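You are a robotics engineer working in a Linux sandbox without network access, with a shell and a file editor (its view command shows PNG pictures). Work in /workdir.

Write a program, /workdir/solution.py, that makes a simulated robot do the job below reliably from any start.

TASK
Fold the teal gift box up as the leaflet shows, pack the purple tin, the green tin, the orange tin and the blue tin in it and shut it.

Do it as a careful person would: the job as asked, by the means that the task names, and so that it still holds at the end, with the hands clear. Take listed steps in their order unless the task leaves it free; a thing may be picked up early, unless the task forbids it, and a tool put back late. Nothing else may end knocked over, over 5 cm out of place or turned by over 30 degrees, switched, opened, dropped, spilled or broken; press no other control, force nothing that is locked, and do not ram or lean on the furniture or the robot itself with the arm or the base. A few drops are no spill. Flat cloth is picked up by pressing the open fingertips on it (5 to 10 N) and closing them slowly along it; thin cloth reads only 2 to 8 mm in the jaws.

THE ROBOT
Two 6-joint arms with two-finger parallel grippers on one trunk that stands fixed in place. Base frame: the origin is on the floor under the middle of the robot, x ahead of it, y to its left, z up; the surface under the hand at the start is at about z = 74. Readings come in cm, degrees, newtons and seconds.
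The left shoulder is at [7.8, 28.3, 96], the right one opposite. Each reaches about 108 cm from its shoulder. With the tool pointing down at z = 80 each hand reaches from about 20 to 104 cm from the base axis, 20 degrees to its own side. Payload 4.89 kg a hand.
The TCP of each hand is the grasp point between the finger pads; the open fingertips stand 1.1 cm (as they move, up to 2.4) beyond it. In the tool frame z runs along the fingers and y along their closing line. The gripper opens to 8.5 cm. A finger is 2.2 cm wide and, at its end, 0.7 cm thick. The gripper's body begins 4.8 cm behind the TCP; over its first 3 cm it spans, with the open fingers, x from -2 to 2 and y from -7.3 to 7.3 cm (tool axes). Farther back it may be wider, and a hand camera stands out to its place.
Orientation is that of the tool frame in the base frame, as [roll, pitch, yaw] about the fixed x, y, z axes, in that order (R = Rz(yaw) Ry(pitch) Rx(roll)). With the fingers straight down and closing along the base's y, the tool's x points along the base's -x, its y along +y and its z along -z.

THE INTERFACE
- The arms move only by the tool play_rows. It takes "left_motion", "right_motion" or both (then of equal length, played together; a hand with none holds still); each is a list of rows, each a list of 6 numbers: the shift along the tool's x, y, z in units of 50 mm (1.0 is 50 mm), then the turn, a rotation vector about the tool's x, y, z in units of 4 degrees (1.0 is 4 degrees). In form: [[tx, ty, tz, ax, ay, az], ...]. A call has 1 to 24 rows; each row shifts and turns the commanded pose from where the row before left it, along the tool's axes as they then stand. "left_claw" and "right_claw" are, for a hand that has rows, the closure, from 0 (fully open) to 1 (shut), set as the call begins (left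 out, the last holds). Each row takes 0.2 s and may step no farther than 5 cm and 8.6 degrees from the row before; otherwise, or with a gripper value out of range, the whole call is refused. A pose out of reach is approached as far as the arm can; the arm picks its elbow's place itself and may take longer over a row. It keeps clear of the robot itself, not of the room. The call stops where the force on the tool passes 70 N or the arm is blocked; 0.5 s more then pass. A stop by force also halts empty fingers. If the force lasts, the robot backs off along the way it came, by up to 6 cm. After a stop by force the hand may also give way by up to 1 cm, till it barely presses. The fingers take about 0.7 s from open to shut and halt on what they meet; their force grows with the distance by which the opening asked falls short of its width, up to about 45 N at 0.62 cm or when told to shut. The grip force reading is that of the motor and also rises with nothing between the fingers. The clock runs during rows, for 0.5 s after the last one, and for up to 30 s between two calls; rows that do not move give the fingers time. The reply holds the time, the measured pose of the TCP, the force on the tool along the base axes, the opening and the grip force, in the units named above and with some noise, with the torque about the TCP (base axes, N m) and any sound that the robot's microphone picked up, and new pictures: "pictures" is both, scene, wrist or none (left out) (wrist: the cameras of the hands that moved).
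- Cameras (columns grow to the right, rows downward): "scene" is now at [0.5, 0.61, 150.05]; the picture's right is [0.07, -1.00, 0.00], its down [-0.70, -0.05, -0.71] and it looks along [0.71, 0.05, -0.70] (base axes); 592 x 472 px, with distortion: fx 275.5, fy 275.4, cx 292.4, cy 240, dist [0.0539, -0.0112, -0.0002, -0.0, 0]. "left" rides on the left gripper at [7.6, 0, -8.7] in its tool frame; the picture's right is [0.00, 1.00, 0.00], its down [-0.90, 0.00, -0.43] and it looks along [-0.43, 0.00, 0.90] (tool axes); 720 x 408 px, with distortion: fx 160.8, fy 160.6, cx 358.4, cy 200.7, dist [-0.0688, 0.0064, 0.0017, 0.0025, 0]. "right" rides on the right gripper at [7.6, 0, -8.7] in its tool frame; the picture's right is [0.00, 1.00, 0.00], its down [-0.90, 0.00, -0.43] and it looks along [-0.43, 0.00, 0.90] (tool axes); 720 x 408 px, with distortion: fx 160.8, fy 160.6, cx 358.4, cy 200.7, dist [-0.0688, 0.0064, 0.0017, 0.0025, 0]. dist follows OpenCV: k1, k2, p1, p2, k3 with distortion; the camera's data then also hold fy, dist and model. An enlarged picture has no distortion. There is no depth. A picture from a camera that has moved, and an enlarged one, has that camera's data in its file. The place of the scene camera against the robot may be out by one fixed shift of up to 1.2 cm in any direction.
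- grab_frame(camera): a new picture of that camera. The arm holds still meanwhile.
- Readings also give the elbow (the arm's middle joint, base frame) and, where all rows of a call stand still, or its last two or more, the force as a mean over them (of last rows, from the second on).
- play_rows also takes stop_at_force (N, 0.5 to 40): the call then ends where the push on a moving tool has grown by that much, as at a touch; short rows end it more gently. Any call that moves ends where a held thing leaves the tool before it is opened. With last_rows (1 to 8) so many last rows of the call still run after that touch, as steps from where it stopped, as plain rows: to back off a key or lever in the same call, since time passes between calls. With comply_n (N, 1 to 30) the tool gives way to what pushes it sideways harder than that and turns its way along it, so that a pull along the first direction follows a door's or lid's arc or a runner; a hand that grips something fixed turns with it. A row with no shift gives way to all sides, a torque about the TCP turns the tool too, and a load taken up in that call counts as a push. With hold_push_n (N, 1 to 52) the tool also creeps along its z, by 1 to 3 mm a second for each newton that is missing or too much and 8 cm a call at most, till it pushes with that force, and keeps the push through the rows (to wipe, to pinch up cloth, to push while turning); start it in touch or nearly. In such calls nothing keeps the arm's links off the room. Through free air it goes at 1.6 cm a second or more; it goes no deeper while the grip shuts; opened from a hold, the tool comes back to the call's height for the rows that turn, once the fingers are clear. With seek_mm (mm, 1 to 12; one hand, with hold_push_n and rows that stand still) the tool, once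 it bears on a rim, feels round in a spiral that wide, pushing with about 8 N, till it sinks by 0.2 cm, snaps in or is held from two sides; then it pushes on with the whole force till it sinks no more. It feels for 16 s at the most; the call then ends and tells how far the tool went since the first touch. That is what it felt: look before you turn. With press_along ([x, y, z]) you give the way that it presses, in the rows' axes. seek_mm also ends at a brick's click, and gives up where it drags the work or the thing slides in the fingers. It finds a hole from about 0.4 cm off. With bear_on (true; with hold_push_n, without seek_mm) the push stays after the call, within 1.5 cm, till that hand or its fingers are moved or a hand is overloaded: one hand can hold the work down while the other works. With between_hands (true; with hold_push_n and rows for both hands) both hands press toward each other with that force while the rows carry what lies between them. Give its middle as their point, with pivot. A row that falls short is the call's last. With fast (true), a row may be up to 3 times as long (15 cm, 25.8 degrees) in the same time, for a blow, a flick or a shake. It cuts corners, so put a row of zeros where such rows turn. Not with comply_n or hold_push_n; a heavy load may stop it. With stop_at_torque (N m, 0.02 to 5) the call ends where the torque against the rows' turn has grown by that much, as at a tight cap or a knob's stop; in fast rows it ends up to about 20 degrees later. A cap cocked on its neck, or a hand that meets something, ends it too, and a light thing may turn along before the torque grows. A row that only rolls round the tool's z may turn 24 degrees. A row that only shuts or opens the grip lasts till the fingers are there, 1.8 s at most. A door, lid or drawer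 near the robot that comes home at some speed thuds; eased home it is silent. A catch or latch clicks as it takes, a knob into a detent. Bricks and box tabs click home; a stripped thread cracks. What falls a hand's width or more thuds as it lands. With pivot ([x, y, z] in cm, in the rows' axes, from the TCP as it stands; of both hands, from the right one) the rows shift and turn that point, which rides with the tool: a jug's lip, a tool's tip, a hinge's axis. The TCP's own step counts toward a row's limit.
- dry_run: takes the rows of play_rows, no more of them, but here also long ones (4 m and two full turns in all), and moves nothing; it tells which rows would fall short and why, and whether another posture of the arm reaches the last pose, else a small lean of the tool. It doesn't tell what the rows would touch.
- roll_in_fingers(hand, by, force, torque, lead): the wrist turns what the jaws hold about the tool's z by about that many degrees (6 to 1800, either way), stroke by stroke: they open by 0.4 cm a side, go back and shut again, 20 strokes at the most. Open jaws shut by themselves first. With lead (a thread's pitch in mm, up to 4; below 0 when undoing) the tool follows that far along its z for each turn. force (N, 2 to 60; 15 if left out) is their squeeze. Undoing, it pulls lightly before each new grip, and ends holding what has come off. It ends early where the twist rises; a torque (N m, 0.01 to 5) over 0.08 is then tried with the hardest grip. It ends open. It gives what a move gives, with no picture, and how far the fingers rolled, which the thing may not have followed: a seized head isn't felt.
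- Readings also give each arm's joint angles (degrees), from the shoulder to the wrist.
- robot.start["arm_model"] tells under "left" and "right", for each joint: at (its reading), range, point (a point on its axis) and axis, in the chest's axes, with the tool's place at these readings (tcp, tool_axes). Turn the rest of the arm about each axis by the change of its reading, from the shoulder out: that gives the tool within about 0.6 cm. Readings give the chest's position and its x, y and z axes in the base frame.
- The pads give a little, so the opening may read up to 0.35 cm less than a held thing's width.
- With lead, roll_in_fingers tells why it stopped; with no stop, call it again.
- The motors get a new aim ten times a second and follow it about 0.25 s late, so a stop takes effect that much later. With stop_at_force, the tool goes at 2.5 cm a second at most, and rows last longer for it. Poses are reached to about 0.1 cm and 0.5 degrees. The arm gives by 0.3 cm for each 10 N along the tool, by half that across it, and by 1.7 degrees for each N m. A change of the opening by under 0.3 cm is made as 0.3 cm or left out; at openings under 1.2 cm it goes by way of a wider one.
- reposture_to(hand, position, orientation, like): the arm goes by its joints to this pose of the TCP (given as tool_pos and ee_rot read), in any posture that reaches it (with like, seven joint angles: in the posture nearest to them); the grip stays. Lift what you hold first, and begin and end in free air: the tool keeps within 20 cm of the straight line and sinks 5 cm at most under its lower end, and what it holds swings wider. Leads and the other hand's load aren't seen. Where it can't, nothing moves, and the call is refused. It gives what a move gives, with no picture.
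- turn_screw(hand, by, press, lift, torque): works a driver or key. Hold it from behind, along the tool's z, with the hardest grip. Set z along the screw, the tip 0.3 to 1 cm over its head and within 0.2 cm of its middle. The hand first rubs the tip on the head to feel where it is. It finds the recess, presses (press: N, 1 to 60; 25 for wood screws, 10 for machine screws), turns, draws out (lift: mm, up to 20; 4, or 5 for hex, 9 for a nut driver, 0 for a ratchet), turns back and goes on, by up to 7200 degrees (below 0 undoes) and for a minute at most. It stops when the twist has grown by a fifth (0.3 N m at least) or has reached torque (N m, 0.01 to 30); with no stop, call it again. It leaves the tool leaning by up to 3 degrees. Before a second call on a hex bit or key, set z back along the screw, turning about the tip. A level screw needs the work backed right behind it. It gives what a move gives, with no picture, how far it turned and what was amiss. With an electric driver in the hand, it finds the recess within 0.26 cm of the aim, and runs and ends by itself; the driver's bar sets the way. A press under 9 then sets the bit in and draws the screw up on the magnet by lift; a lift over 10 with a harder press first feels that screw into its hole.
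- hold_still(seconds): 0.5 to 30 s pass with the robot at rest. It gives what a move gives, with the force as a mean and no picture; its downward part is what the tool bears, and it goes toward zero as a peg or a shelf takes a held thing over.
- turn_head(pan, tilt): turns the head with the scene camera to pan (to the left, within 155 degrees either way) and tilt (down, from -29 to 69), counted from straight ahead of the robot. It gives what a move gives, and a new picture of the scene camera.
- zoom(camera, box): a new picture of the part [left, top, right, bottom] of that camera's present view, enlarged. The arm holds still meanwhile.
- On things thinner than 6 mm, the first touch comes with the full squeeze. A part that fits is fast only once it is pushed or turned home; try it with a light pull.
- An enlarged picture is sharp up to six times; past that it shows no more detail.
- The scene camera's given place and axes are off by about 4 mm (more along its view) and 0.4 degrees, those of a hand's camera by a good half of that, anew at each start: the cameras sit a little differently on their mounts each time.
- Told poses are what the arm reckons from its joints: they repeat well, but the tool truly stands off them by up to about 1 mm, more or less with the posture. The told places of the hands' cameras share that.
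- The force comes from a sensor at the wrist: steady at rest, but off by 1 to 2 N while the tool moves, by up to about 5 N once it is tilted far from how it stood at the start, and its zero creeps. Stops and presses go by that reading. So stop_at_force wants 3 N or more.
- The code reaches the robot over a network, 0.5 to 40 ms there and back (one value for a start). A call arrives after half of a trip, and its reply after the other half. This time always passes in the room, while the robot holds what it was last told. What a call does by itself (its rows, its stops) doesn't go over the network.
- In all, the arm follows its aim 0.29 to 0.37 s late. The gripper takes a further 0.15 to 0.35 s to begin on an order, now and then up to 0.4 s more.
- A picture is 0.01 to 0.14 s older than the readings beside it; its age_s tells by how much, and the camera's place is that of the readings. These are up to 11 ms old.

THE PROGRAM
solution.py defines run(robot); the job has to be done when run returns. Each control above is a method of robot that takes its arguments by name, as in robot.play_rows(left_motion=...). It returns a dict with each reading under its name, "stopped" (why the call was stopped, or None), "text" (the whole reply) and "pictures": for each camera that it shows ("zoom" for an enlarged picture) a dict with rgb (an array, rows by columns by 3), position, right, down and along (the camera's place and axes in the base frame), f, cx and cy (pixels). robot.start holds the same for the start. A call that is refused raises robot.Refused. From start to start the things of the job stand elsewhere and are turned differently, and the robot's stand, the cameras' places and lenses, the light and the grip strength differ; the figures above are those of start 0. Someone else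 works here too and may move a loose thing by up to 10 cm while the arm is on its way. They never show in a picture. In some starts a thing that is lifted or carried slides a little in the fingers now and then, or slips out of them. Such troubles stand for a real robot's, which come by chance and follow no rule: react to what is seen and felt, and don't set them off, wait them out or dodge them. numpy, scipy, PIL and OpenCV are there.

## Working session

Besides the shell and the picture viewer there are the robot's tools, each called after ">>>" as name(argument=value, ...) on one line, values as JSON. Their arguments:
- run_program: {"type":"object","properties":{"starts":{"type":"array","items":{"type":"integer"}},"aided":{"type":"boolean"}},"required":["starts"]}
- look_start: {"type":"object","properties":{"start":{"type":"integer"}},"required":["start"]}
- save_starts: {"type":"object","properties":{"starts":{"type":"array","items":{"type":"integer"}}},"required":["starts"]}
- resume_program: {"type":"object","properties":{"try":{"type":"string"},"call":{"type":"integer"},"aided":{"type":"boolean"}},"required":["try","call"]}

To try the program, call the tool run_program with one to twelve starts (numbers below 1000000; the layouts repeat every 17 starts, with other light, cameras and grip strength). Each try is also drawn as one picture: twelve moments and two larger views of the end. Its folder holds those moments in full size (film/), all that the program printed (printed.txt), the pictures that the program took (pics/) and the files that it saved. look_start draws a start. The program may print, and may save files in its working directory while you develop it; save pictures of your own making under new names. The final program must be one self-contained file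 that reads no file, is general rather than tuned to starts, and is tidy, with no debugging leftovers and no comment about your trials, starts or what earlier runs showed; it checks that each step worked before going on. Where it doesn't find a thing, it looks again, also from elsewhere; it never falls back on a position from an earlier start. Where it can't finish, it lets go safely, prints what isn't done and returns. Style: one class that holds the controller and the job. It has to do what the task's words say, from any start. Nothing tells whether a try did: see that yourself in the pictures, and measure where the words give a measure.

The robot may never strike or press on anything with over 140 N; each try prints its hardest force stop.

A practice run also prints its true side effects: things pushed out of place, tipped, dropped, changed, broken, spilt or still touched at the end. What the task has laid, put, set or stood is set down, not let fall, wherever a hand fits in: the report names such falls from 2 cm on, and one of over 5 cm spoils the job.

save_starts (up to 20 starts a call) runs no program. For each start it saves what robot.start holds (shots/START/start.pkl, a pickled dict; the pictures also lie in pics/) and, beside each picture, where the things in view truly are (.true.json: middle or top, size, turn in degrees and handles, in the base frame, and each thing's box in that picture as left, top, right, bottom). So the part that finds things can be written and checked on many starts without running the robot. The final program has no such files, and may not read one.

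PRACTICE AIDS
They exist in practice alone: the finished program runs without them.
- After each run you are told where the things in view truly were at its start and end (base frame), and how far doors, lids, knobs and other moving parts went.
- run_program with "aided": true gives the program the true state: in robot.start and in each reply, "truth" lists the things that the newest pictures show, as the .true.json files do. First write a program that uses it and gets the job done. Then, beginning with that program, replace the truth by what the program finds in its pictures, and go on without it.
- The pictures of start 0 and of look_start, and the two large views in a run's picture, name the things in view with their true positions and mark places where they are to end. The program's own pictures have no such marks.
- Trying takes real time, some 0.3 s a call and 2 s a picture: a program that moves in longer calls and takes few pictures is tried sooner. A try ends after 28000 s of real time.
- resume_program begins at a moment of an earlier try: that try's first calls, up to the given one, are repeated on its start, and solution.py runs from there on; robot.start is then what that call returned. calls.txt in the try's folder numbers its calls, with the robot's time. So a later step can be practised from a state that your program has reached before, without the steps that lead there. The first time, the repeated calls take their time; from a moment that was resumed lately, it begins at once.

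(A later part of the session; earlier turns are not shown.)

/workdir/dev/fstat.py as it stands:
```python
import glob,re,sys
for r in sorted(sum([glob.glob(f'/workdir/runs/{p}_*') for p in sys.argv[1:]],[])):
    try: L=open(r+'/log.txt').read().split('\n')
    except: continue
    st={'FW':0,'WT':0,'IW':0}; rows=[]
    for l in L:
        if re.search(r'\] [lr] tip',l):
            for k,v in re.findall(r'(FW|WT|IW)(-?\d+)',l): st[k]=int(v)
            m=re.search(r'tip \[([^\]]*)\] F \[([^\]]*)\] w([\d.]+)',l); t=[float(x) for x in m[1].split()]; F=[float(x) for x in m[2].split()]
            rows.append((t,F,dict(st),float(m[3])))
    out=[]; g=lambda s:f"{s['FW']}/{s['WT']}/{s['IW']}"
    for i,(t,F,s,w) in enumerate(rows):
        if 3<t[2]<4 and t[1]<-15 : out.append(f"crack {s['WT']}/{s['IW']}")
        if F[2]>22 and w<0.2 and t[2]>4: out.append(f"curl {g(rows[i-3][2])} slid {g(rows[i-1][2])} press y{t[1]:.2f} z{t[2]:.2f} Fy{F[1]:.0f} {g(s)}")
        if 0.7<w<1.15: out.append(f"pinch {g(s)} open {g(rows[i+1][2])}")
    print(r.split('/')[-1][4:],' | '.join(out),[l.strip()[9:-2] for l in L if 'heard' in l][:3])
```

>>> run_program(starts=[337,44,38,257,225,33,43,48,50,41], aided=true)

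```text
start 337: the program ran to its end; ended at 531 s after 239 calls; force stops 0; side effects: wj box is still touched; picture: runs/123_start337/film.png
truly, at the start (base frame, cm): teal gift box middle [75.7, 4.3, 74.1], turned 177.0 degrees; purple tin middle [92.6, -24.8, 75.1], turned -34.0 degrees; teal gift box inside top [75.7, 4.1, 74.3], turned 177.0 degrees; green tin middle [82.5, 43.5, 75.1], turned -1.0 degrees; orange tin middle [67.3, -34.9, 75.1], turned 80.0 degrees; blue tin middle [69.4, 31.8, 75.1], turned -151.0 degrees; teal gift box right front ear middle [66.0, 15.8, 74.1], turned to -0.0 degrees (shut 90.0, open 0.0); teal gift box inner wall middle [76.5, 20.1, 74.1], turned to 0.0 degrees (shut 90.0, open 0.0); teal gift box wall top middle [76.4, 17.6, 74.1], turned to -0.0 degrees (shut 90.0, open 0.0); teal gift box right lid wing middle [65.4, -16.6, 74.1], turned to 0.0 degrees (shut 90.0, open 0.0); teal gift box front wall middle [76.2, 15.1, 74.1], turned to -0.0 degrees (shut 90.0, open 0.0); teal gift box right back ear middle [64.9, -6.0, 74.1], turned to 0.0 degrees (shut 90.0, open 0.0); teal gift box right side middle [65.4, 4.8, 74.1], turned to 0.0 degrees (shut 90.0, open 0.0); teal gift box lid middle [74.7, -16.8, 74.1], turned to 0.0 degrees (shut 90.0, open 0.0); teal gift box back wall middle [75.2, -6.5, 74.1], turned to -0.0 degrees (shut 90.0, open 0.0); teal gift box lid flap middle [74.3, -26.6, 74.1], turned to 0.0 degrees (shut 90.0, open 0.0)
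truly, at the end (base frame, cm): teal gift box middle [71.1, 7.1, 74.1], turned -180.0 degrees; purple tin middle [92.6, -24.8, 75.1], turned -34.0 degrees; teal gift box inside top [71.1, 7.0, 74.3], turned -180.0 degrees; orange tin middle [67.3, -34.9, 75.1], turned 80.0 degrees; blue tin middle [69.4, 31.8, 75.1], turned -151.0 degrees; teal gift box back wall middle [71.2, -3.7, 74.2], turned to 0.9 degrees (shut 90.0, open 0.0); teal gift box right back ear middle [63.0, -3.7, 76.3], turned to -0.4 degrees (shut 90.0, open 0.0); teal gift box right side middle [62.9, 7.1, 76.3], turned to 89.1 degrees (shut 90.0, open 0.0); teal gift box left back ear middle [79.6, -3.5, 76.3], turned to -5.0 degrees (shut 90.0, open 0.0); teal gift box left side middle [79.3, 7.2, 76.3], turned to 89.1 degrees (shut 90.0, open 0.0); teal gift box inner wall middle [71.0, 15.1, 76.3], turned to 89.7 degrees (shut 90.0, open 0.0); teal gift box wall top middle [71.0, 15.5, 78.5], turned to 89.3 degrees (shut 90.0, open 0.0); teal gift box front wall middle [71.0, 15.8, 76.3], turned to 89.3 degrees (shut 90.0, open 0.0); teal gift box right front ear middle [65.5, 15.4, 76.3], turned to 89.5 degrees (shut 90.0, open 0.0); teal gift box left front ear middle [76.5, 15.5, 76.3], turned to 89.5 degrees (shut 90.0, open 0.0); teal gift box lid middle [71.2, -14.0, 74.2], turned to -0.9 degrees (shut 90.0, open 0.0)
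truly, parts that move: teal gift box right front ear turns from 90 (shut) to 0 (open) degrees: -0 at the start, -14.5 to 161.9 on the way, 89.5 at the end; teal gift box inner wall turns from 90 (shut) to 0 (open) degrees: 0 at the start, 0 to 110.1 on the way, 89.7 at the end; teal gift box wall top turns from 90 (shut) to 0 (open) degrees: -0 at the start, -5.5 to 94.5 on the way, 89.3 at the end; teal gift box right lid wing turns from 90 (shut) to 0 (open) degrees: 0 at the start, 0 to 0.1 on the way, 0.1 at the end; teal gift box front wall turns from 90 (shut) to 0 (open) degrees: -0 at the start, -0.2 to 114 on the way, 89.3 at the end; teal gift box right back ear turns from 90 (shut) to 0 (open) degrees: 0 at the start, -14.5 to 0.6 on the way, -0.4 at the end; teal gift box right side turns from 90 (shut) to 0 (open) degrees: 0 at the start, 0 to 141.3 on the way, 89.1 at the end; teal gift box lid turns from 90 (shut) to 0 (open) degrees: 0 at the start, -0.9 to 0.1 on the way, -0.9 at the end
FAILED ['run:1511', 'attempt:1575', 'attempt:1493', '_stop:1626'] SystemError()
nS89 fS89 nFe90 fFe90 FW89 WT89 IW90 fBe-5

start 44: the program ran to its end; ended at 264 s after 120 calls; force stops 0; side effects: wj box is still touched; picture: runs/123_start44/film.png
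truly, at the start (base frame, cm): teal gift box middle [74.5, -9.8, 74.1], turned 9.0 degrees; purple tin middle [76.2, -33.6, 75.1], turned -42.0 degrees; teal gift box inside top [74.5, -9.6, 74.3], turned 9.0 degrees; green tin middle [87.7, 28.8, 75.1], turned 72.0 degrees; orange tin middle [87.8, -34.6, 75.1], turned 175.0 degrees; blue tin middle [90.6, 18.8, 75.1], turned -74.0 degrees; teal gift box left front ear middle [66.0, -22.2, 74.1], turned to -0.0 degrees (shut 90.0, open 0.0); teal gift box lid flap middle [69.9, 20.9, 74.1], turned to 0.0 degrees (shut 90.0, open 0.0); teal gift box left lid wing middle [62.0, 10.0, 74.1], turned to 0.0 degrees (shut 90.0, open 0.0); teal gift box inner wall middle [76.9, -25.3, 74.1], turned to 0.0 degrees (shut 90.0, open 0.0); teal gift box lid middle [71.3, 11.1, 74.1], turned to 0.0 degrees (shut 90.0, open 0.0); teal gift box wall top middle [76.5, -22.9, 74.1], turned to 0.0 degrees (shut 90.0, open 0.0); teal gift box front wall middle [76.1, -20.5, 74.1], turned to -0.0 degrees (shut 90.0, open 0.0); teal gift box left side middle [64.3, -11.3, 74.1], turned to 0.0 degrees (shut 90.0, open 0.0); teal gift box right lid wing middle [80.5, 12.8, 74.1], turned to 0.0 degrees (shut 90.0, open 0.0); teal gift box left back ear middle [62.7, -0.7, 74.1], turned to 0.0 degrees (shut 90.0, open 0.0)
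truly, at the end (base frame, cm): teal gift box middle [71.5, -7.0, 74.1], turned 1.0 degrees; purple tin middle [76.2, -33.6, 75.1], turned -42.0 degrees; teal gift box inside top [71.5, -6.9, 74.3], turned 1.0 degrees; green tin middle [87.7, 28.8, 75.1], turned 72.0 degrees; orange tin middle [87.8, -34.6, 75.1], turned 175.0 degrees; blue tin middle [90.6, 18.8, 75.1], turned -74.0 degrees; teal gift box back wall middle [71.3, 3.8, 74.2], turned to 0.6 degrees (shut 90.0, open 0.0); teal gift box left side middle [63.3, -7.1, 76.3], turned to 89.0 degrees (shut 90.0, open 0.0); teal gift box left back ear middle [62.8, 3.6, 76.3], turned to -9.2 degrees (shut 90.0, open 0.0); teal gift box right side middle [79.7, -6.9, 76.3], turned to 89.0 degrees (shut 90.0, open 0.0); teal gift box right back ear middle [79.9, 3.8, 76.3], turned to -9.6 degrees (shut 90.0, open 0.0); teal gift box inner wall middle [71.6, -15.0, 76.3], turned to 90.2 degrees (shut 90.0, open 0.0); teal gift box wall top middle [71.6, -15.4, 78.5], turned to 88.9 degrees (shut 90.0, open 0.0); teal gift box front wall middle [71.6, -15.7, 76.3], turned to 89.3 degrees (shut 90.0, open 0.0); teal gift box left front ear middle [66.1, -15.4, 76.3], turned to 89.5 degrees (shut 90.0, open 0.0); teal gift box right front ear middle [77.1, -15.3, 76.3], turned to 89.5 degrees (shut 90.0, open 0.0)
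truly, parts that move: teal gift box left front ear turns from 90 (shut) to 0 (open) degrees: -0 at the start, -22.8 to 162.4 on the way, 89.5 at the end; teal gift box lid flap turns from 90 (shut) to 0 (open) degrees: 0 at the start, 0 to 0.1 on the way, 0.1 at the end; teal gift box left lid wing turns from 90 (shut) to 0 (open) degrees: 0 at the start, 0 to 0.1 on the way, 0.1 at the end; teal gift box inner wall turns from 90 (shut) to 0 (open) degrees: 0 at the start, 0 to 109.7 on the way, 90.2 at the end; teal gift box lid turns from 90 (shut) to 0 (open) degrees: 0 at the start, -0.5 to 0.1 on the way, -0.5 at the end; teal gift box wall top turns from 90 (shut) to 0 (open) degrees: 0 at the start, 0 to 89.9 on the way, 88.9 at the end; teal gift box front wall turns from 90 (shut) to 0 (open) degrees: -0 at the start, -0.2 to 93.1 on the way, 89.3 at the end; teal gift box left side turns from 90 (shut) to 0 (open) degrees: 0 at the start, 0 to 144.1 on the way, 89 at the end
FAILED ['run:1511', 'attempt:1575', 'attempt:1493', '_stop:1626'] SystemError()
nS89 fS89 nFe90 fFe90 FW89 WT89 IW90 nBe-9 fBe-10

start 38: the program ran to its end; ended at 514 s after 246 calls; force stops 0; side effects: wj box is still touched; picture: runs/123_start38/film.png
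truly, at the start (base frame, cm): teal gift box middle [77.3, -8.7, 74.1], turned -1.0 degrees; purple tin middle [77.5, -34.3, 75.1], turned -49.0 degrees; teal gift box inside top [77.3, -8.5, 74.3], turned -1.0 degrees; green tin middle [66.2, 30.1, 75.1], turned 141.0 degrees; orange tin middle [91.8, -32.4, 75.1], turned -51.0 degrees; blue tin middle [75.7, 42.9, 75.1], turned -109.0 degrees; teal gift box lid flap middle [78.0, 22.3, 74.1], turned to 0.0 degrees (shut 90.0, open 0.0); teal gift box left front ear middle [66.8, -19.5, 74.1], turned to -0.0 degrees (shut 90.0, open 0.0); teal gift box left lid wing middle [68.4, 12.9, 74.1], turned to 0.0 degrees (shut 90.0, open 0.0); teal gift box lid middle [77.8, 12.4, 74.1], turned to 0.0 degrees (shut 90.0, open 0.0); teal gift box inner wall middle [77.0, -24.5, 74.1], turned to 0.0 degrees (shut 90.0, open 0.0); teal gift box wall top middle [77.0, -22.0, 74.1], turned to 0.0 degrees (shut 90.0, open 0.0); teal gift box front wall middle [77.1, -19.5, 74.1], turned to -0.0 degrees (shut 90.0, open 0.0); teal gift box right lid wing middle [87.1, 12.5, 74.1], turned to 0.0 degrees (shut 90.0, open 0.0); teal gift box left back ear middle [67.2, 2.3, 74.1], turned to 0.0 degrees (shut 90.0, open 0.0); teal gift box left side middle [67.0, -8.5, 74.1], turned to 0.0 degrees (shut 90.0, open 0.0)
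truly, at the end (base frame, cm): teal gift box middle [72.2, -6.6, 74.1], turned -2.0 degrees; purple tin middle [77.5, -34.3, 75.1], turned -49.0 degrees; teal gift box inside top [72.2, -6.5, 74.3], turned -2.0 degrees; green tin middle [66.8, 34.9, 75.1], turned 146.0 degrees; orange tin middle [91.8, -32.4, 75.1], turned -51.0 degrees; blue tin middle [75.7, 42.9, 75.1], turned -109.0 degrees; teal gift box back wall middle [72.5, 4.2, 74.2], turned to 0.8 degrees (shut 90.0, open 0.0); teal gift box left back ear middle [64.3, 4.4, 76.3], turned to -0.3 degrees (shut 90.0, open 0.0); teal gift box left side middle [64.0, -6.4, 76.3], turned to 89.1 degrees (shut 90.0, open 0.0); teal gift box right side middle [80.4, -6.9, 76.3], turned to 89.1 degrees (shut 90.0, open 0.0); teal gift box right back ear middle [81.0, 3.9, 76.3], turned to -8.1 degrees (shut 90.0, open 0.0); teal gift box inner wall middle [72.0, -14.6, 76.3], turned to 89.3 degrees (shut 90.0, open 0.0); teal gift box wall top middle [72.0, -15.0, 78.5], turned to 89.8 degrees (shut 90.0, open 0.0); teal gift box front wall middle [72.0, -15.3, 76.3], turned to 89.3 degrees (shut 90.0, open 0.0); teal gift box left front ear middle [66.5, -14.8, 76.3], turned to 89.5 degrees (shut 90.0, open 0.0); teal gift box right front ear middle [77.5, -15.1, 76.3], turned to 89.5 degrees (shut 90.0, open 0.0)
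truly, parts that move: teal gift box lid flap turns from 90 (shut) to 0 (open) degrees: 0 at the start, 0 to 0.2 on the way, 0.2 at the end; teal gift box left front ear turns from 90 (shut) to 0 (open) degrees: -0 at the start, -13.8 to 159.8 on the way, 89.5 at the end; teal gift box left lid wing turns from 90 (shut) to 0 (open) degrees: 0 at the start, 0 to 0.1 on the way, 0.1 at the end; teal gift box lid turns from 90 (shut) to 0 (open) degrees: 0 at the start, -0.8 to 0.1 on the way, -0.8 at the end; teal gift box inner wall turns from 90 (shut) to 0 (open) degrees: 0 at the start, 0 to 108.5 on the way, 89.3 at the end; teal gift box wall top turns from 90 (shut) to 0 (open) degrees: 0 at the start, 0 to 97.7 on the way, 89.8 at the end; teal gift box front wall turns from 90 (shut) to 0 (open) degrees: -0 at the start, -0.2 to 111.7 on the way, 89.3 at the end; teal gift box right lid wing turns from 90 (shut) to 0 (open) degrees: 0 at the start, 0 to 0.1 on the way, 0.1 at the end
fold_tray: the inner wall's tabs don't click home
FAILED ['run:1511', 'attempt:1575', 'attempt:1493', '_stop:1626'] SystemError()
nS89 fS89 nFe90 fFe90 FW89 WT90 IW89 fBe-8

start 257: the program ran to its end; ended at 696 s after 328 calls; force stops 0; side effects: wj box is still touched; picture: runs/123_start257/film.png
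truly, at the start (base frame, cm): teal gift box middle [74.0, -7.3, 74.1], turned -22.0 degrees; purple tin middle [88.2, -24.9, 75.1], turned -138.0 degrees; teal gift box inside top [74.0, -7.1, 74.3], turned -22.0 degrees; green tin middle [65.0, 29.0, 75.1], turned 8.0 degrees; orange tin middle [77.4, -37.9, 75.1], turned -88.0 degrees; blue tin middle [74.0, 30.8, 75.1], turned 146.0 degrees; teal gift box inner wall middle [68.0, -21.9, 74.1], turned to 0.0 degrees (shut 90.0, open 0.0); teal gift box left front ear middle [60.3, -13.6, 74.1], turned to -0.0 degrees (shut 90.0, open 0.0); teal gift box left lid wing middle [73.4, 16.1, 74.1], turned to 0.0 degrees (shut 90.0, open 0.0); teal gift box wall top middle [68.9, -19.6, 74.1], turned to 0.0 degrees (shut 90.0, open 0.0); teal gift box front wall middle [69.9, -17.3, 74.1], turned to -0.0 degrees (shut 90.0, open 0.0); teal gift box lid flap middle [85.6, 21.4, 74.1], turned to 0.0 degrees (shut 90.0, open 0.0); teal gift box lid middle [81.9, 12.3, 74.1], turned to 0.0 degrees (shut 90.0, open 0.0); teal gift box left back ear middle [68.5, 6.6, 74.1], turned to 0.0 degrees (shut 90.0, open 0.0); teal gift box right front ear middle [79.3, -21.4, 74.1], turned to -0.0 degrees (shut 90.0, open 0.0); teal gift box left side middle [64.4, -3.4, 74.1], turned to 0.0 degrees (shut 90.0, open 0.0)
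truly, at the end (base frame, cm): teal gift box middle [72.5, -6.8, 74.1], turned -2.0 degrees; purple tin middle [88.2, -24.9, 75.1], turned -138.0 degrees; teal gift box inside top [72.5, -6.6, 74.3], turned -2.0 degrees; green tin middle [65.9, 34.9, 75.1], turned 13.0 degrees; orange tin middle [77.4, -37.9, 75.1], turned -88.0 degrees; blue tin middle [84.1, 31.3, 75.1], turned 163.0 degrees; teal gift box back wall middle [72.8, 4.0, 74.2], turned to 0.9 degrees (shut 90.0, open 0.0); teal gift box left back ear middle [64.6, 4.2, 76.3], turned to -0.3 degrees (shut 90.0, open 0.0); teal gift box left side middle [64.3, -6.5, 76.3], turned to 89.2 degrees (shut 90.0, open 0.0); teal gift box right back ear middle [81.0, 3.7, 76.3], turned to -0.2 degrees (shut 90.0, open 0.0); teal gift box right side middle [80.7, -7.0, 76.3], turned to 89.2 degrees (shut 90.0, open 0.0); teal gift box inner wall middle [72.3, -14.8, 76.3], turned to 89.1 degrees (shut 90.0, open 0.0); teal gift box wall top middle [72.2, -15.1, 78.5], turned to 90.0 degrees (shut 90.0, open 0.0); teal gift box front wall middle [72.2, -15.5, 76.3], turned to 89.3 degrees (shut 90.0, open 0.0); teal gift box left front ear middle [66.8, -15.0, 76.3], turned to 89.5 degrees (shut 90.0, open 0.0); teal gift box right front ear middle [77.7, -15.3, 76.3], turned to 89.5 degrees (shut 90.0, open 0.0)
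truly, parts that move: teal gift box inner wall turns from 90 (shut) to 0 (open) degrees: 0 at the start, 0 to 108.9 on the way, 89.1 at the end; teal gift box left front ear turns from 90 (shut) to 0 (open) degrees: -0 at the start, -12.3 to 162.2 on the way, 89.5 at the end; teal gift box left lid wing turns from 90 (shut) to 0 (open) degrees: 0 at the start, -0.1 to 0.2 on the way, 0 at the end; teal gift box wall top turns from 90 (shut) to 0 (open) degrees: 0 at the start, -0.8 to 98.3 on the way, 90 at the end; teal gift box front wall turns from 90 (shut) to 0 (open) degrees: -0 at the start, -0.2 to 114.7 on the way, 89.3 at the end; teal gift box lid flap turns from 90 (shut) to 0 (open) degrees: 0 at the start, 0 to 0.1 on the way, 0.1 at the end; teal gift box lid turns from 90 (shut) to 0 (open) degrees: 0 at the start, -0.9 to 0 on the way, -0.9 at the end; teal gift box left back ear turns from 90 (shut) to 0 (open) degrees: 0 at the start, -12.2 to 0.7 on the way, -0.3 at the end
fold_tray: the inner wall's tabs don't click home
FAILED ['run:1511', 'attempt:1575', 'attempt:1493', '_stop:1626'] SystemError()
nS89 fS89 nFe90 fFe90 FW89 WT90 IW89

start 225: the program ran to its end; ended at 310 s after 156 calls; force stops 0; side effects: wj box is still touched; picture: runs/123_start225/film.png
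truly, at the start (base frame, cm): teal gift box middle [77.3, -8.7, 74.1], turned -1.0 degrees; purple tin middle [77.5, -34.4, 75.1], turned -49.0 degrees; teal gift box inside top [77.3, -8.6, 74.3], turned -1.0 degrees; green tin middle [66.2, 30.0, 75.1], turned 141.0 degrees; orange tin middle [91.8, -32.5, 75.1], turned -51.0 degrees; blue tin middle [75.7, 42.9, 75.1], turned -109.0 degrees; teal gift box left front ear middle [66.8, -19.5, 74.1], turned to -0.0 degrees (shut 90.0, open 0.0); teal gift box left lid wing middle [68.4, 12.9, 74.1], turned to 0.0 degrees (shut 90.0, open 0.0); teal gift box inner wall middle [76.9, -24.5, 74.1], turned to 0.0 degrees (shut 90.0, open 0.0); teal gift box wall top middle [77.0, -22.1, 74.1], turned to 0.0 degrees (shut 90.0, open 0.0); teal gift box front wall middle [77.1, -19.6, 74.1], turned to -0.0 degrees (shut 90.0, open 0.0); teal gift box left side middle [67.0, -8.5, 74.1], turned to 0.0 degrees (shut 90.0, open 0.0); teal gift box left back ear middle [67.2, 2.2, 74.1], turned to 0.0 degrees (shut 90.0, open 0.0); teal gift box lid middle [77.8, 12.4, 74.1], turned to 0.0 degrees (shut 90.0, open 0.0); teal gift box right front ear middle [87.3, -20.0, 74.1], turned to -0.0 degrees (shut 90.0, open 0.0); teal gift box lid flap middle [78.0, 22.2, 74.1], turned to 0.0 degrees (shut 90.0, open 0.0)
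truly, at the end (base frame, cm): teal gift box middle [71.3, -6.8, 74.1], turned -1.0 degrees; purple tin middle [77.5, -34.4, 75.1], turned -49.0 degrees; teal gift box inside top [71.3, -6.6, 74.3], turned -1.0 degrees; green tin middle [64.2, 35.0, 75.1], turned 152.0 degrees; orange tin middle [91.8, -32.5, 75.1], turned -51.0 degrees; blue tin middle [75.7, 42.9, 75.1], turned -109.0 degrees; teal gift box back wall middle [71.5, 4.1, 74.2], turned to 0.6 degrees (shut 90.0, open 0.0); teal gift box left back ear middle [63.0, 4.2, 76.3], turned to -9.2 degrees (shut 90.0, open 0.0); teal gift box left side middle [63.1, -6.6, 76.3], turned to 89.1 degrees (shut 90.0, open 0.0); teal gift box right back ear middle [80.1, 3.8, 76.3], turned to -8.7 degrees (shut 90.0, open 0.0); teal gift box right side middle [79.5, -7.0, 76.3], turned to 89.1 degrees (shut 90.0, open 0.0); teal gift box inner wall middle [71.1, -14.7, 76.3], turned to 89.5 degrees (shut 90.0, open 0.0); teal gift box wall top middle [71.1, -15.1, 78.5], turned to 89.6 degrees (shut 90.0, open 0.0); teal gift box front wall middle [71.1, -15.4, 76.3], turned to 89.3 degrees (shut 90.0, open 0.0); teal gift box left front ear middle [65.6, -15.0, 76.3], turned to 89.5 degrees (shut 90.0, open 0.0); teal gift box lid middle [71.8, 14.4, 74.2], turned to -0.6 degrees (shut 90.0, open 0.0)
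truly, parts that move: teal gift box left front ear turns from 90 (shut) to 0 (open) degrees: -0 at the start, -22.6 to 160.5 on the way, 89.5 at the end; teal gift box left lid wing turns from 90 (shut) to 0 (open) degrees: 0 at the start, 0 to 0.1 on the way, 0.1 at the end; teal gift box inner wall turns from 90 (shut) to 0 (open) degrees: 0 at the start, 0 to 107.7 on the way, 89.5 at the end; teal gift box wall top turns from 90 (shut) to 0 (open) degrees: 0 at the start, 0 to 91.4 on the way, 89.6 at the end; teal gift box front wall turns from 90 (shut) to 0 (open) degrees: -0 at the start, -0.2 to 92.7 on the way, 89.3 at the end; teal gift box left side turns from 90 (shut) to 0 (open) degrees: 0 at the start, 0 to 144 on the way, 89.1 at the end; teal gift box left back ear turns from 90 (shut) to 0 (open) degrees: 0 at the start, -22.5 to 0.5 on the way, -9.2 at the end; teal gift box lid turns from 90 (shut) to 0 (open) degrees: 0 at the start, -0.6 to 0.1 on the way, -0.6 at the end
FAILED ['run:1511', 'attempt:1575', 'attempt:1493', '_stop:1626'] SystemError()
nS89 fS89 nFe90 fFe90 FW89 WT90 IW90 nBe-9 fBe-9

start 33: the program ran to its end; ended at 382 s after 208 calls; force stops 0; side effects: wj box is still touched; picture: runs/123_start33/film.png
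truly, at the start (base frame, cm): teal gift box middle [72.5, 7.2, 74.1], turned 86.0 degrees; purple tin middle [65.1, -11.7, 75.1], turned 47.0 degrees; teal gift box inside top [72.4, 7.2, 74.3], turned 86.0 degrees; green tin middle [89.9, 27.4, 75.1], turned 61.0 degrees; orange tin middle [57.3, -17.6, 75.1], turned 119.0 degrees; blue tin middle [104.9, 23.8, 75.1], turned 132.0 degrees; teal gift box right lid wing middle [51.9, 18.2, 74.1], turned to 0.0 degrees (shut 90.0, open 0.0); teal gift box right back ear middle [62.6, 18.3, 74.1], turned to 0.0 degrees (shut 90.0, open 0.0); teal gift box left back ear middle [61.0, -2.2, 74.1], turned to 0.0 degrees (shut 90.0, open 0.0); teal gift box left side middle [71.7, -3.1, 74.1], turned to 0.0 degrees (shut 90.0, open 0.0); teal gift box lid middle [51.5, 8.9, 74.1], turned to -0.0 degrees (shut 90.0, open 0.0); teal gift box lid flap middle [41.7, 9.6, 74.1], turned to 0.0 degrees (shut 90.0, open 0.0); teal gift box left lid wing middle [50.5, -0.5, 74.1], turned to 0.0 degrees (shut 90.0, open 0.0); teal gift box left front ear middle [82.7, -3.9, 74.1], turned to -0.0 degrees (shut 90.0, open 0.0); teal gift box back wall middle [61.7, 8.0, 74.1], turned to -0.0 degrees (shut 90.0, open 0.0); teal gift box right side middle [73.3, 17.5, 74.1], turned to 0.0 degrees (shut 90.0, open 0.0)
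truly, at the end (base frame, cm): teal gift box middle [65.1, 7.1, 74.1], turned 135.0 degrees; purple tin middle [47.7, -29.7, 75.1], turned 36.0 degrees; teal gift box inside top [65.0, 7.0, 74.3], turned 135.0 degrees; green tin middle [89.9, 27.4, 75.1], turned 61.0 degrees; orange tin middle [39.4, -26.9, 75.1], turned 118.0 degrees; blue tin middle [104.9, 23.8, 75.1], turned 132.0 degrees; teal gift box back wall middle [57.5, -0.6, 74.2], turned to 0.7 degrees (shut 90.0, open 0.0); teal gift box right back ear middle [51.7, 5.2, 76.3], turned to -0.6 degrees (shut 90.0, open 0.0); teal gift box left back ear middle [63.4, -6.3, 76.3], turned to -0.6 degrees (shut 90.0, open 0.0); teal gift box right side middle [59.3, 12.8, 76.3], turned to 89.1 degrees (shut 90.0, open 0.0); teal gift box left side middle [70.9, 1.3, 76.3], turned to 89.1 degrees (shut 90.0, open 0.0); teal gift box inner wall middle [70.7, 12.7, 76.3], turned to 88.4 degrees (shut 90.0, open 0.0); teal gift box wall top middle [71.0, 13.0, 78.4], turned to 90.7 degrees (shut 90.0, open 0.0); teal gift box front wall middle [71.2, 13.2, 76.3], turned to 89.3 degrees (shut 90.0, open 0.0); teal gift box right front ear middle [67.1, 16.9, 76.3], turned to 89.5 degrees (shut 90.0, open 0.0); teal gift box left front ear middle [74.9, 9.2, 76.3], turned to 89.5 degrees (shut 90.0, open 0.0)
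truly, parts that move: teal gift box right lid wing turns from 90 (shut) to 0 (open) degrees: 0 at the start, 0 to 0.1 on the way, 0.1 at the end; teal gift box right back ear turns from 90 (shut) to 0 (open) degrees: 0 at the start, -13.2 to 0.7 on the way, -0.6 at the end; teal gift box left back ear turns from 90 (shut) to 0 (open) degrees: 0 at the start, -12.8 to 0.5 on the way, -0.6 at the end; teal gift box left side turns from 90 (shut) to 0 (open) degrees: 0 at the start, 0 to 140.5 on the way, 89.1 at the end; teal gift box lid turns from 90 (shut) to 0 (open) degrees: -0 at the start, -0.7 to -0 on the way, -0.7 at the end; teal gift box lid flap turns from 90 (shut) to 0 (open) degrees: 0 at the start, 0 to 0.2 on the way, 0.2 at the end; teal gift box left lid wing turns from 90 (shut) to 0 (open) degrees: 0 at the start, 0 to 0.1 on the way, 0.1 at the end; teal gift box left front ear turns from 90 (shut) to 0 (open) degrees: -0 at the start, -12.8 to 160 on the way, 89.5 at the end
FAILED ['run:1511', 'attempt:1575', 'attempt:1493', '_stop:1626'] SystemError()
nS89 fS89 nFe90 fFe90 FW89 WT91 IW88

start 43: the program ran to its end; ended at 1329 s after 672 calls; force stops 0; side effects: none; picture: runs/123_start43/film.png
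truly, at the start (base frame, cm): teal gift box middle [73.8, 3.3, 74.1], turned 172.0 degrees; purple tin middle [80.6, -37.0, 75.1], turned 118.0 degrees; teal gift box inside top [73.8, 3.1, 74.3], turned 172.0 degrees; green tin middle [77.3, 30.3, 75.1], turned -110.0 degrees; orange tin middle [68.4, -39.8, 75.1], turned 86.0 degrees; blue tin middle [95.5, 27.4, 75.1], turned -130.0 degrees; teal gift box right lid wing middle [61.6, -16.6, 74.1], turned to 0.0 degrees (shut 90.0, open 0.0); teal gift box lid flap middle [69.5, -27.4, 74.1], turned to 0.0 degrees (shut 90.0, open 0.0); teal gift box lid middle [70.9, -17.6, 74.1], turned to 0.0 degrees (shut 90.0, open 0.0); teal gift box right back ear middle [62.1, -6.0, 74.1], turned to 0.0 degrees (shut 90.0, open 0.0); teal gift box right front ear middle [65.1, 15.6, 74.1], turned to -0.0 degrees (shut 90.0, open 0.0); teal gift box back wall middle [72.3, -7.4, 74.1], turned to -0.0 degrees (shut 90.0, open 0.0); teal gift box left lid wing middle [80.1, -19.2, 74.1], turned to 0.0 degrees (shut 90.0, open 0.0); teal gift box wall top middle [75.6, 16.5, 74.1], turned to -0.0 degrees (shut 90.0, open 0.0); teal gift box inner wall middle [76.0, 18.9, 74.1], turned to 0.0 degrees (shut 90.0, open 0.0); teal gift box front wall middle [75.3, 14.0, 74.1], turned to -0.0 degrees (shut 90.0, open 0.0)
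truly, at the end (base frame, cm): teal gift box middle [71.1, 7.2, 74.1], turned -176.0 degrees; purple tin middle [80.6, -37.0, 75.1], turned 118.0 degrees; teal gift box inside top [71.1, 7.0, 74.3], turned -176.0 degrees; green tin middle [78.2, 33.0, 75.1], turned -108.0 degrees; orange tin middle [68.4, -39.8, 75.1], turned 86.0 degrees; blue tin middle [95.5, 27.4, 75.1], turned -130.0 degrees
truly, parts that move: teal gift box right lid wing turns from 90 (shut) to 0 (open) degrees: 0 at the start, 0 to 0.1 on the way, 0.1 at the end; teal gift box lid flap turns from 90 (shut) to 0 (open) degrees: 0 at the start, 0 to 0.1 on the way, 0.1 at the end; teal gift box lid turns from 90 (shut) to 0 (open) degrees: 0 at the start, -0.9 to 0.1 on the way, -0.7 at the end; teal gift box right back ear turns from 90 (shut) to 0 (open) degrees: 0 at the start, -13.9 to 0.5 on the way, -0.2 at the end; teal gift box right front ear turns from 90 (shut) to 0 (open) degrees: -0 at the start, -14 to 161.9 on the way, 89.5 at the end; teal gift box back wall turns from 90 (shut) to 0 (open) degrees: -0 at the start, -0.1 to 0.8 on the way, 0.5 at the end; teal gift box left lid wing turns from 90 (shut) to 0 (open) degrees: 0 at the start, 0 to 0.1 on the way, 0 at the end; teal gift box wall top turns from 90 (shut) to 0 (open) degrees: -0 at the start, -9 to 58 on the way, 28 at the end
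fold_tray: the inner wall's tabs don't click home
fold_tray: the inner wall's tabs don't click home
fold_tray: the inner wall's tabs don't click home
fold_tray: the inner wall's tabs don't click home
Not done: folding the sides and the front, folding the back ears, creasing the lid's wings and flap, raising the back wall, packing the tins, shutting the lid.
nS84 fS83 nFe90 fFe90 FW56 WT28 IW76

start 48: the program ran to its end; ended at 873 s after 412 calls; force stops 0; side effects: none; picture: runs/123_start48/film.png
truly, at the start (base frame, cm): teal gift box middle [75.7, 4.3, 74.1], turned 177.0 degrees; purple tin middle [92.6, -24.7, 75.1], turned -34.0 degrees; teal gift box inside top [75.7, 4.2, 74.3], turned 177.0 degrees; green tin middle [82.5, 43.5, 75.1], turned -1.0 degrees; orange tin middle [67.3, -34.9, 75.1], turned 80.0 degrees; blue tin middle [69.4, 31.9, 75.1], turned -151.0 degrees; teal gift box right lid wing middle [65.4, -16.6, 74.1], turned to 0.0 degrees (shut 90.0, open 0.0); teal gift box right back ear middle [64.9, -5.9, 74.1], turned to 0.0 degrees (shut 90.0, open 0.0); teal gift box lid middle [74.7, -16.8, 74.1], turned to 0.0 degrees (shut 90.0, open 0.0); teal gift box lid flap middle [74.3, -26.6, 74.1], turned to 0.0 degrees (shut 90.0, open 0.0); teal gift box back wall middle [75.2, -6.5, 74.1], turned to -0.0 degrees (shut 90.0, open 0.0); teal gift box right front ear middle [66.0, 15.8, 74.1], turned to -0.0 degrees (shut 90.0, open 0.0); teal gift box right side middle [65.4, 4.8, 74.1], turned to 0.0 degrees (shut 90.0, open 0.0); teal gift box inner wall middle [76.5, 20.1, 74.1], turned to 0.0 degrees (shut 90.0, open 0.0); teal gift box left lid wing middle [84.1, -17.5, 74.1], turned to 0.0 degrees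 (shut 90.0, open 0.0); teal gift box wall top middle [76.3, 17.6, 74.1], turned to -0.0 degrees (shut 90.0, open 0.0)
truly, at the end (base frame, cm): teal gift box middle [71.6, 7.0, 74.1], turned -178.0 degrees; purple tin middle [92.6, -24.7, 75.1], turned -34.0 degrees; teal gift box inside top [71.7, 6.9, 74.3], turned -178.0 degrees; green tin middle [82.5, 43.5, 75.1], turned -1.0 degrees; orange tin middle [67.3, -34.9, 75.1], turned 80.0 degrees; blue tin middle [69.4, 31.9, 75.1], turned -151.0 degrees
truly, parts that move: teal gift box right lid wing turns from 90 (shut) to 0 (open) degrees: 0 at the start, 0 to 0.1 on the way, 0.1 at the end; teal gift box right back ear turns from 90 (shut) to 0 (open) degrees: 0 at the start, -16.8 to 0.6 on the way, -4.6 at the end; teal gift box lid turns from 90 (shut) to 0 (open) degrees: 0 at the start, -0.9 to 0.1 on the way, -0.5 at the end; teal gift box lid flap turns from 90 (shut) to 0 (open) degrees: 0 at the start, 0 to 0.2 on the way, 0.2 at the end; teal gift box back wall turns from 90 (shut) to 0 (open) degrees: -0 at the start, -0.1 to 0.8 on the way, 0.4 at the end; teal gift box right front ear turns from 90 (shut) to 0 (open) degrees: -0 at the start, -16.8 to 160.6 on the way, 92 at the end; teal gift box right side turns from 90 (shut) to 0 (open) degrees: 0 at the start, 0 to 141.9 on the way, 84.1 at the end; teal gift box inner wall turns from 90 (shut) to 0 (open) degrees: 0 at the start, 0 to 37.3 on the way, 15.6 at the end
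fold_tray: the inner wall's tabs don't click home
fold_tray: the inner wall's tabs don't click home
fold_tray: the inner wall's tabs don't click home
fold_tray: the inner wall's tabs don't click home
Not done: folding the sides and the front, folding the back ears, creasing the lid's wings and flap, raising the back wall, packing the tins, shutting the lid.
nS84 fS84 nFe92 fFe92 FW64 WT2 IW16 nBe-5

start 50: the program ran to its end; ended at 378 s after 191 calls; force stops 0; side effects: wj box is still touched; picture: runs/123_start50/film.png
truly, at the start (base frame, cm): teal gift box middle [72.5, 7.2, 74.1], turned 86.0 degrees; purple tin middle [65.1, -11.7, 75.1], turned 47.0 degrees; teal gift box inside top [72.4, 7.2, 74.3], turned 86.0 degrees; green tin middle [89.9, 27.4, 75.1], turned 61.0 degrees; orange tin middle [57.3, -17.6, 75.1], turned 119.0 degrees; blue tin middle [104.9, 23.8, 75.1], turned 132.0 degrees; teal gift box right back ear middle [62.6, 18.3, 74.1], turned to 0.0 degrees (shut 90.0, open 0.0); teal gift box right side middle [73.3, 17.5, 74.1], turned to 0.0 degrees (shut 90.0, open 0.0); teal gift box right lid wing middle [51.9, 18.2, 74.1], turned to 0.0 degrees (shut 90.0, open 0.0); teal gift box left back ear middle [61.0, -2.2, 74.1], turned to 0.0 degrees (shut 90.0, open 0.0); teal gift box back wall middle [61.7, 8.0, 74.1], turned to -0.0 degrees (shut 90.0, open 0.0); teal gift box left side middle [71.7, -3.1, 74.1], turned to 0.0 degrees (shut 90.0, open 0.0); teal gift box lid middle [51.5, 8.9, 74.1], turned to -0.0 degrees (shut 90.0, open 0.0); teal gift box left lid wing middle [50.5, -0.5, 74.1], turned to 0.0 degrees (shut 90.0, open 0.0); teal gift box right front ear middle [84.3, 16.6, 74.1],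 turned to -0.0 degrees (shut 90.0, open 0.0); teal gift box left front ear middle [82.7, -3.9, 74.1], turned to -0.0 degrees (shut 90.0, open 0.0)
truly, at the end (base frame, cm): teal gift box middle [64.9, 6.8, 74.1], turned 134.0 degrees; purple tin middle [47.2, -29.7, 75.1], turned 36.0 degrees; teal gift box inside top [64.7, 6.7, 74.3], turned 134.0 degrees; green tin middle [89.9, 27.4, 75.1], turned 61.0 degrees; orange tin middle [38.8, -26.9, 75.1], turned 118.0 degrees; blue tin middle [104.9, 23.8, 75.1], turned 132.0 degrees; teal gift box back wall middle [57.1, -0.8, 74.2], turned to 0.7 degrees (shut 90.0, open 0.0); teal gift box right back ear middle [51.2, 5.4, 76.3], turned to -9.2 degrees (shut 90.0, open 0.0); teal gift box right side middle [59.1, 12.6, 76.3], turned to 89.0 degrees (shut 90.0, open 0.0); teal gift box left back ear middle [63.1, -6.8, 76.3], turned to -7.6 degrees (shut 90.0, open 0.0); teal gift box left side middle [70.6, 0.9, 76.3], turned to 89.0 degrees (shut 90.0, open 0.0); teal gift box inner wall middle [70.6, 12.3, 76.4], turned to 91.0 degrees (shut 90.0, open 0.0); teal gift box wall top middle [70.8, 12.6, 78.5], turned to 88.1 degrees (shut 90.0, open 0.0); teal gift box front wall middle [71.1, 12.8, 76.3], turned to 89.3 degrees (shut 90.0, open 0.0); teal gift box right front ear middle [67.0, 16.5, 76.3], turned to 89.5 degrees (shut 90.0, open 0.0); teal gift box left front ear middle [74.7, 8.7, 76.3], turned to 89.5 degrees (shut 90.0, open 0.0)
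truly, parts that move: teal gift box right back ear turns from 90 (shut) to 0 (open) degrees: 0 at the start, -22.7 to 0.6 on the way, -9.2 at the end; teal gift box right side turns from 90 (shut) to 0 (open) degrees: 0 at the start, 0 to 144.1 on the way, 89 at the end; teal gift box right lid wing turns from 90 (shut) to 0 (open) degrees: 0 at the start, 0 to 0.2 on the way, 0.2 at the end; teal gift box left back ear turns from 90 (shut) to 0 (open) degrees: 0 at the start, -20.2 to 0.4 on the way, -7.6 at the end; teal gift box back wall turns from 90 (shut) to 0 (open) degrees: -0 at the start, -0.1 to 0.7 on the way, 0.7 at the end; teal gift box left side turns from 90 (shut) to 0 (open) degrees: 0 at the start, 0 to 143.2 on the way, 89 at the end; teal gift box lid turns from 90 (shut) to 0 (open) degrees: -0 at the start, -0.7 to 0.1 on the way, -0.7 at the end; teal gift box left lid wing turns from 90 (shut) to 0 (open) degrees: 0 at the start, 0 to 0.2 on the way, 0.2 at the end
FAILED ['run:1511', 'attempt:1575', 'attempt:1493', '_stop:1626'] SystemError()
nS89 fS89 nFe90 fFe90 FW89 WT88 IW91 nBe-9 fBe-8

start 41: the program ran to its end; ended at 470 s after 240 calls; force stops 0; side effects: wj box is still touched; picture: runs/123_start41/film.png
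truly, at the start (base frame, cm): teal gift box middle [73.6, 7.1, 74.1], turned -48.0 degrees; purple tin middle [68.8, -32.4, 75.1], turned -25.0 degrees; teal gift box inside top [73.7, 7.2, 74.3], turned -48.0 degrees; green tin middle [74.9, 33.3, 75.1], turned -111.0 degrees; orange tin middle [73.7, -17.5, 75.1], turned 115.0 degrees; blue tin middle [87.8, 41.2, 75.1], turned -176.0 degrees; teal gift box inner wall middle [61.9, -3.4, 74.1], turned to 0.0 degrees (shut 90.0, open 0.0); teal gift box wall top middle [63.7, -1.7, 74.1], turned to -0.0 degrees (shut 90.0, open 0.0); teal gift box front wall middle [65.5, -0.1, 74.1], turned to -0.0 degrees (shut 90.0, open 0.0); teal gift box right front ear middle [72.2, -7.9, 74.1], turned to -0.0 degrees (shut 90.0, open 0.0); teal gift box left front ear middle [58.5, 7.5, 74.1], turned to -0.0 degrees (shut 90.0, open 0.0); teal gift box left side middle [66.8, 14.8, 74.1], turned to 0.0 degrees (shut 90.0, open 0.0); teal gift box right side middle [80.5, -0.6, 74.1], turned to 0.0 degrees (shut 90.0, open 0.0); teal gift box left back ear middle [74.8, 22.0, 74.1], turned to 0.0 degrees (shut 90.0, open 0.0)
truly, at the end (base frame, cm): teal gift box middle [71.2, -7.1, 74.1], turned 1.0 degrees; purple tin middle [68.8, -32.4, 75.1], turned -25.0 degrees; teal gift box inside top [71.2, -7.0, 74.3], turned 1.0 degrees; green tin middle [72.0, 35.0, 75.1], turned -93.0 degrees; orange tin middle [78.3, -33.0, 75.1], turned 103.0 degrees; blue tin middle [87.8, 41.2, 75.1], turned -176.0 degrees; teal gift box back wall middle [71.1, 3.7, 74.2], turned to 0.8 degrees (shut 90.0, open 0.0); teal gift box left back ear middle [62.7, 3.5, 76.3], turned to -5.6 degrees (shut 90.0, open 0.0); teal gift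 box left side middle [63.0, -7.2, 76.3], turned to 89.2 degrees (shut 90.0, open 0.0); teal gift box right back ear middle [79.3, 3.7, 76.3], turned to -0.6 degrees (shut 90.0, open 0.0); teal gift box right side middle [79.4, -7.1, 76.3], turned to 89.2 degrees (shut 90.0, open 0.0); teal gift box inner wall middle [71.3, -15.1, 76.3], turned to 89.3 degrees (shut 90.0, open 0.0); teal gift box wall top middle [71.3, -15.5, 78.5], turned to 89.8 degrees (shut 90.0, open 0.0); teal gift box front wall middle [71.3, -15.8, 76.3], turned to 89.3 degrees (shut 90.0, open 0.0); teal gift box left front ear middle [65.8, -15.5, 76.3], turned to 89.5 degrees (shut 90.0, open 0.0); teal gift box right front ear middle [76.8, -15.4, 76.3], turned to 89.5 degrees (shut 90.0, open 0.0)
truly, parts that move: teal gift box inner wall turns from 90 (shut) to 0 (open) degrees: 0 at the start, 0 to 109.9 on the way, 89.3 at the end; teal gift box wall top turns from 90 (shut) to 0 (open) degrees: -0 at the start, -0 to 90.3 on the way, 89.8 at the end; teal gift box front wall turns from 90 (shut) to 0 (open) degrees: -0 at the start, -0.2 to 93.6 on the way, 89.3 at the end; teal gift box right front ear turns from 90 (shut) to 0 (open) degrees: -0 at the start, -14.3 to 161.8 on the way, 89.5 at the end; teal gift box left front ear turns from 90 (shut) to 0 (open) degrees: -0 at the start, -17.7 to 160.5 on the way, 89.5 at the end; teal gift box left side turns from 90 (shut) to 0 (open) degrees: 0 at the start, 0 to 142.2 on the way, 89.2 at the end; teal gift box right side turns from 90 (shut) to 0 (open) degrees: 0 at the start, 0 to 141.2 on the way, 89.2 at the end; teal gift box left back ear turns from 90 (shut) to 0 (open) degrees: 0 at the start, -17.6 to 0.6 on the way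, -5.6 at the end
FAILED ['run:1511', 'attempt:1575', 'attempt:1493', '_stop:1626'] SystemError()
nS89 fS89 nFe90 fFe90 FW89 WT90 IW89 nBe-6
```

```bash
cd /workdir; python3 dev/fstat.py 123; echo old; python3 dev/fstat.py 091 092 096 | grep -o "pinch.*open [0-9/]*" | tr '\n' ';'
```

```text
start225 crack 18/34 | curl 93/16/27 slid 93/16/27 press y-8.33 z4.52 Fy0 89/90/12 | pinch 90/73/108 open 90/73/105 ['click, click']
start257 crack 18/34 | curl 93/16/26 slid 93/16/26 press y-8.40 z4.86 Fy-1 105/10/14 | curl 98/13/23 slid 101/13/20 press y-7.95 z4.70 Fy1 111/13/14 | curl 98/12/22 slid 101/12/20 press y-7.93 z4.70 Fy1 111/12/14 | curl 98/12/22 slid 101/12/20 press y-7.98 z4.71 Fy1 111/12/15 | curl 98/10/23 slid 102/10/20 press y-8.01 z4.73 Fy0 111/8/14 | curl 93/15/28 slid 93/23/33 press y-8.09 z4.53 Fy-0 88/91/14 | pinch 88/71/109 open 88/77/102 ['click, click']
start33 crack 16/39 | curl 94/14/30 slid 94/14/32 press y-8.70 z4.55 Fy1 87/90/8 | pinch 89/72/108 open 89/77/102 ['click, click']
start337 crack 20/32 | curl 93/18/24 slid 93/18/24 press y-8.38 z4.88 Fy1 104/12/13 | curl 98/11/20 slid 101/11/19 press y-8.03 z4.70 Fy2 110/11/13 | curl 85/27/34 slid 78/41/49 press y-8.55 z4.47 Fy-4 70/89/22 | pinch 89/70/109 open 89/70/109 | pinch 90/71/110 open 90/70/110 | pinch 90/70/109 open 90/72/106 ['click, click']
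start38 crack 18/35 | curl 93/15/26 slid 93/15/25 press y-8.35 z4.88 Fy0 104/10/14 | curl 97/12/22 slid 100/12/19 press y-8.02 z4.74 Fy2 109/12/14 | pinch 88/72/108 open 88/78/101 ['click, click']
start41 crack 20/33 | curl 94/17/26 slid 94/20/28 press y-8.39 z4.59 Fy0 89/89/9 | pinch 89/70/110 open 89/70/110 | pinch 89/70/110 open 89/70/108 ['click, click']
start43 crack 17/35 | curl 94/15/28 slid 94/15/28 press y-8.44 z4.86 Fy1 105/11/15 | pinch 90/55/123 open 87/35/108 | pinch 90/58/123 open 88/38/108 | pinch 91/57/121 open 88/39/108 | pinch 90/57/122 open 87/40/107 | pinch 90/58/122 open 88/38/109 | pinch 90/58/122 open 88/39/107 | pinch 90/58/122 open 88/38/110 | pinch 91/58/121 open 87/39/107 | pinch 90/56/122 open 88/39/108 []
start44 crack 17/35 | curl 93/17/28 slid 93/17/28 press y-8.44 z4.57 Fy1 89/88/10 | pinch 89/69/110 open 89/71/107 ['click, click']
start48 crack 17/37 | curl 93/14/29 slid 93/14/29 press y-8.36 z4.88 Fy-0 104/9/16 | curl 98/10/23 slid 98/13/24 press y-8.02 z4.74 Fy2 110/9/16 []
start50 crack 17/37 | curl 93/15/29 slid 93/15/31 press y-8.63 z4.56 Fy2 89/88/8 | pinch 90/71/109 open 90/71/107 ['click, click']
old
pinch 90/72/108 open 90/77/102;pinch 90/71/109 open 90/76/102;pinch 90/72/109 open 90/75/103;pinch 89/70/110 open 89/72/107;pinch 90/71/109 open 90/77/102;pinch 88/72/108 open 88/77/102;pinch 90/71/110 open 90/77/102;pinch 88/72/109 open 88/72/106;pinch 90/71/109 open 90/72/106;pinch 90/70/108 open 90/70/108 | pinch 90/70/109 open 90/74/105;pinch 89/71/109 open 89/71/106;pinch 89/71/110 open 89/72/106;pinch 90/71/109 open 90/77/102;pinch 90/71/109 open 90/78/101;pinch 90/72/108 open 90/74/104;pinch 89/70/110 open 89/78/100;pinch 89/70/108 open 89/70/108 | pinch 88/73/108 open 88/75/104;pinch 88/71/109 open 88/71/109 | pinch 89/71/107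 open 89/71/107;pinch 90/73/108 open 90/76/102;pinch 89/73/108 open 89/77/102;pinch 90/72/108 open 90/78/101;pinch 90/72/108 open 90/77/102;pinch 90/79/100 open 90/79/100;pinch 90/70/108 open 90/70/108 | pinch 88/71/108 open 88/74/105;pinch 89/71/109 open 89/78/101;
```

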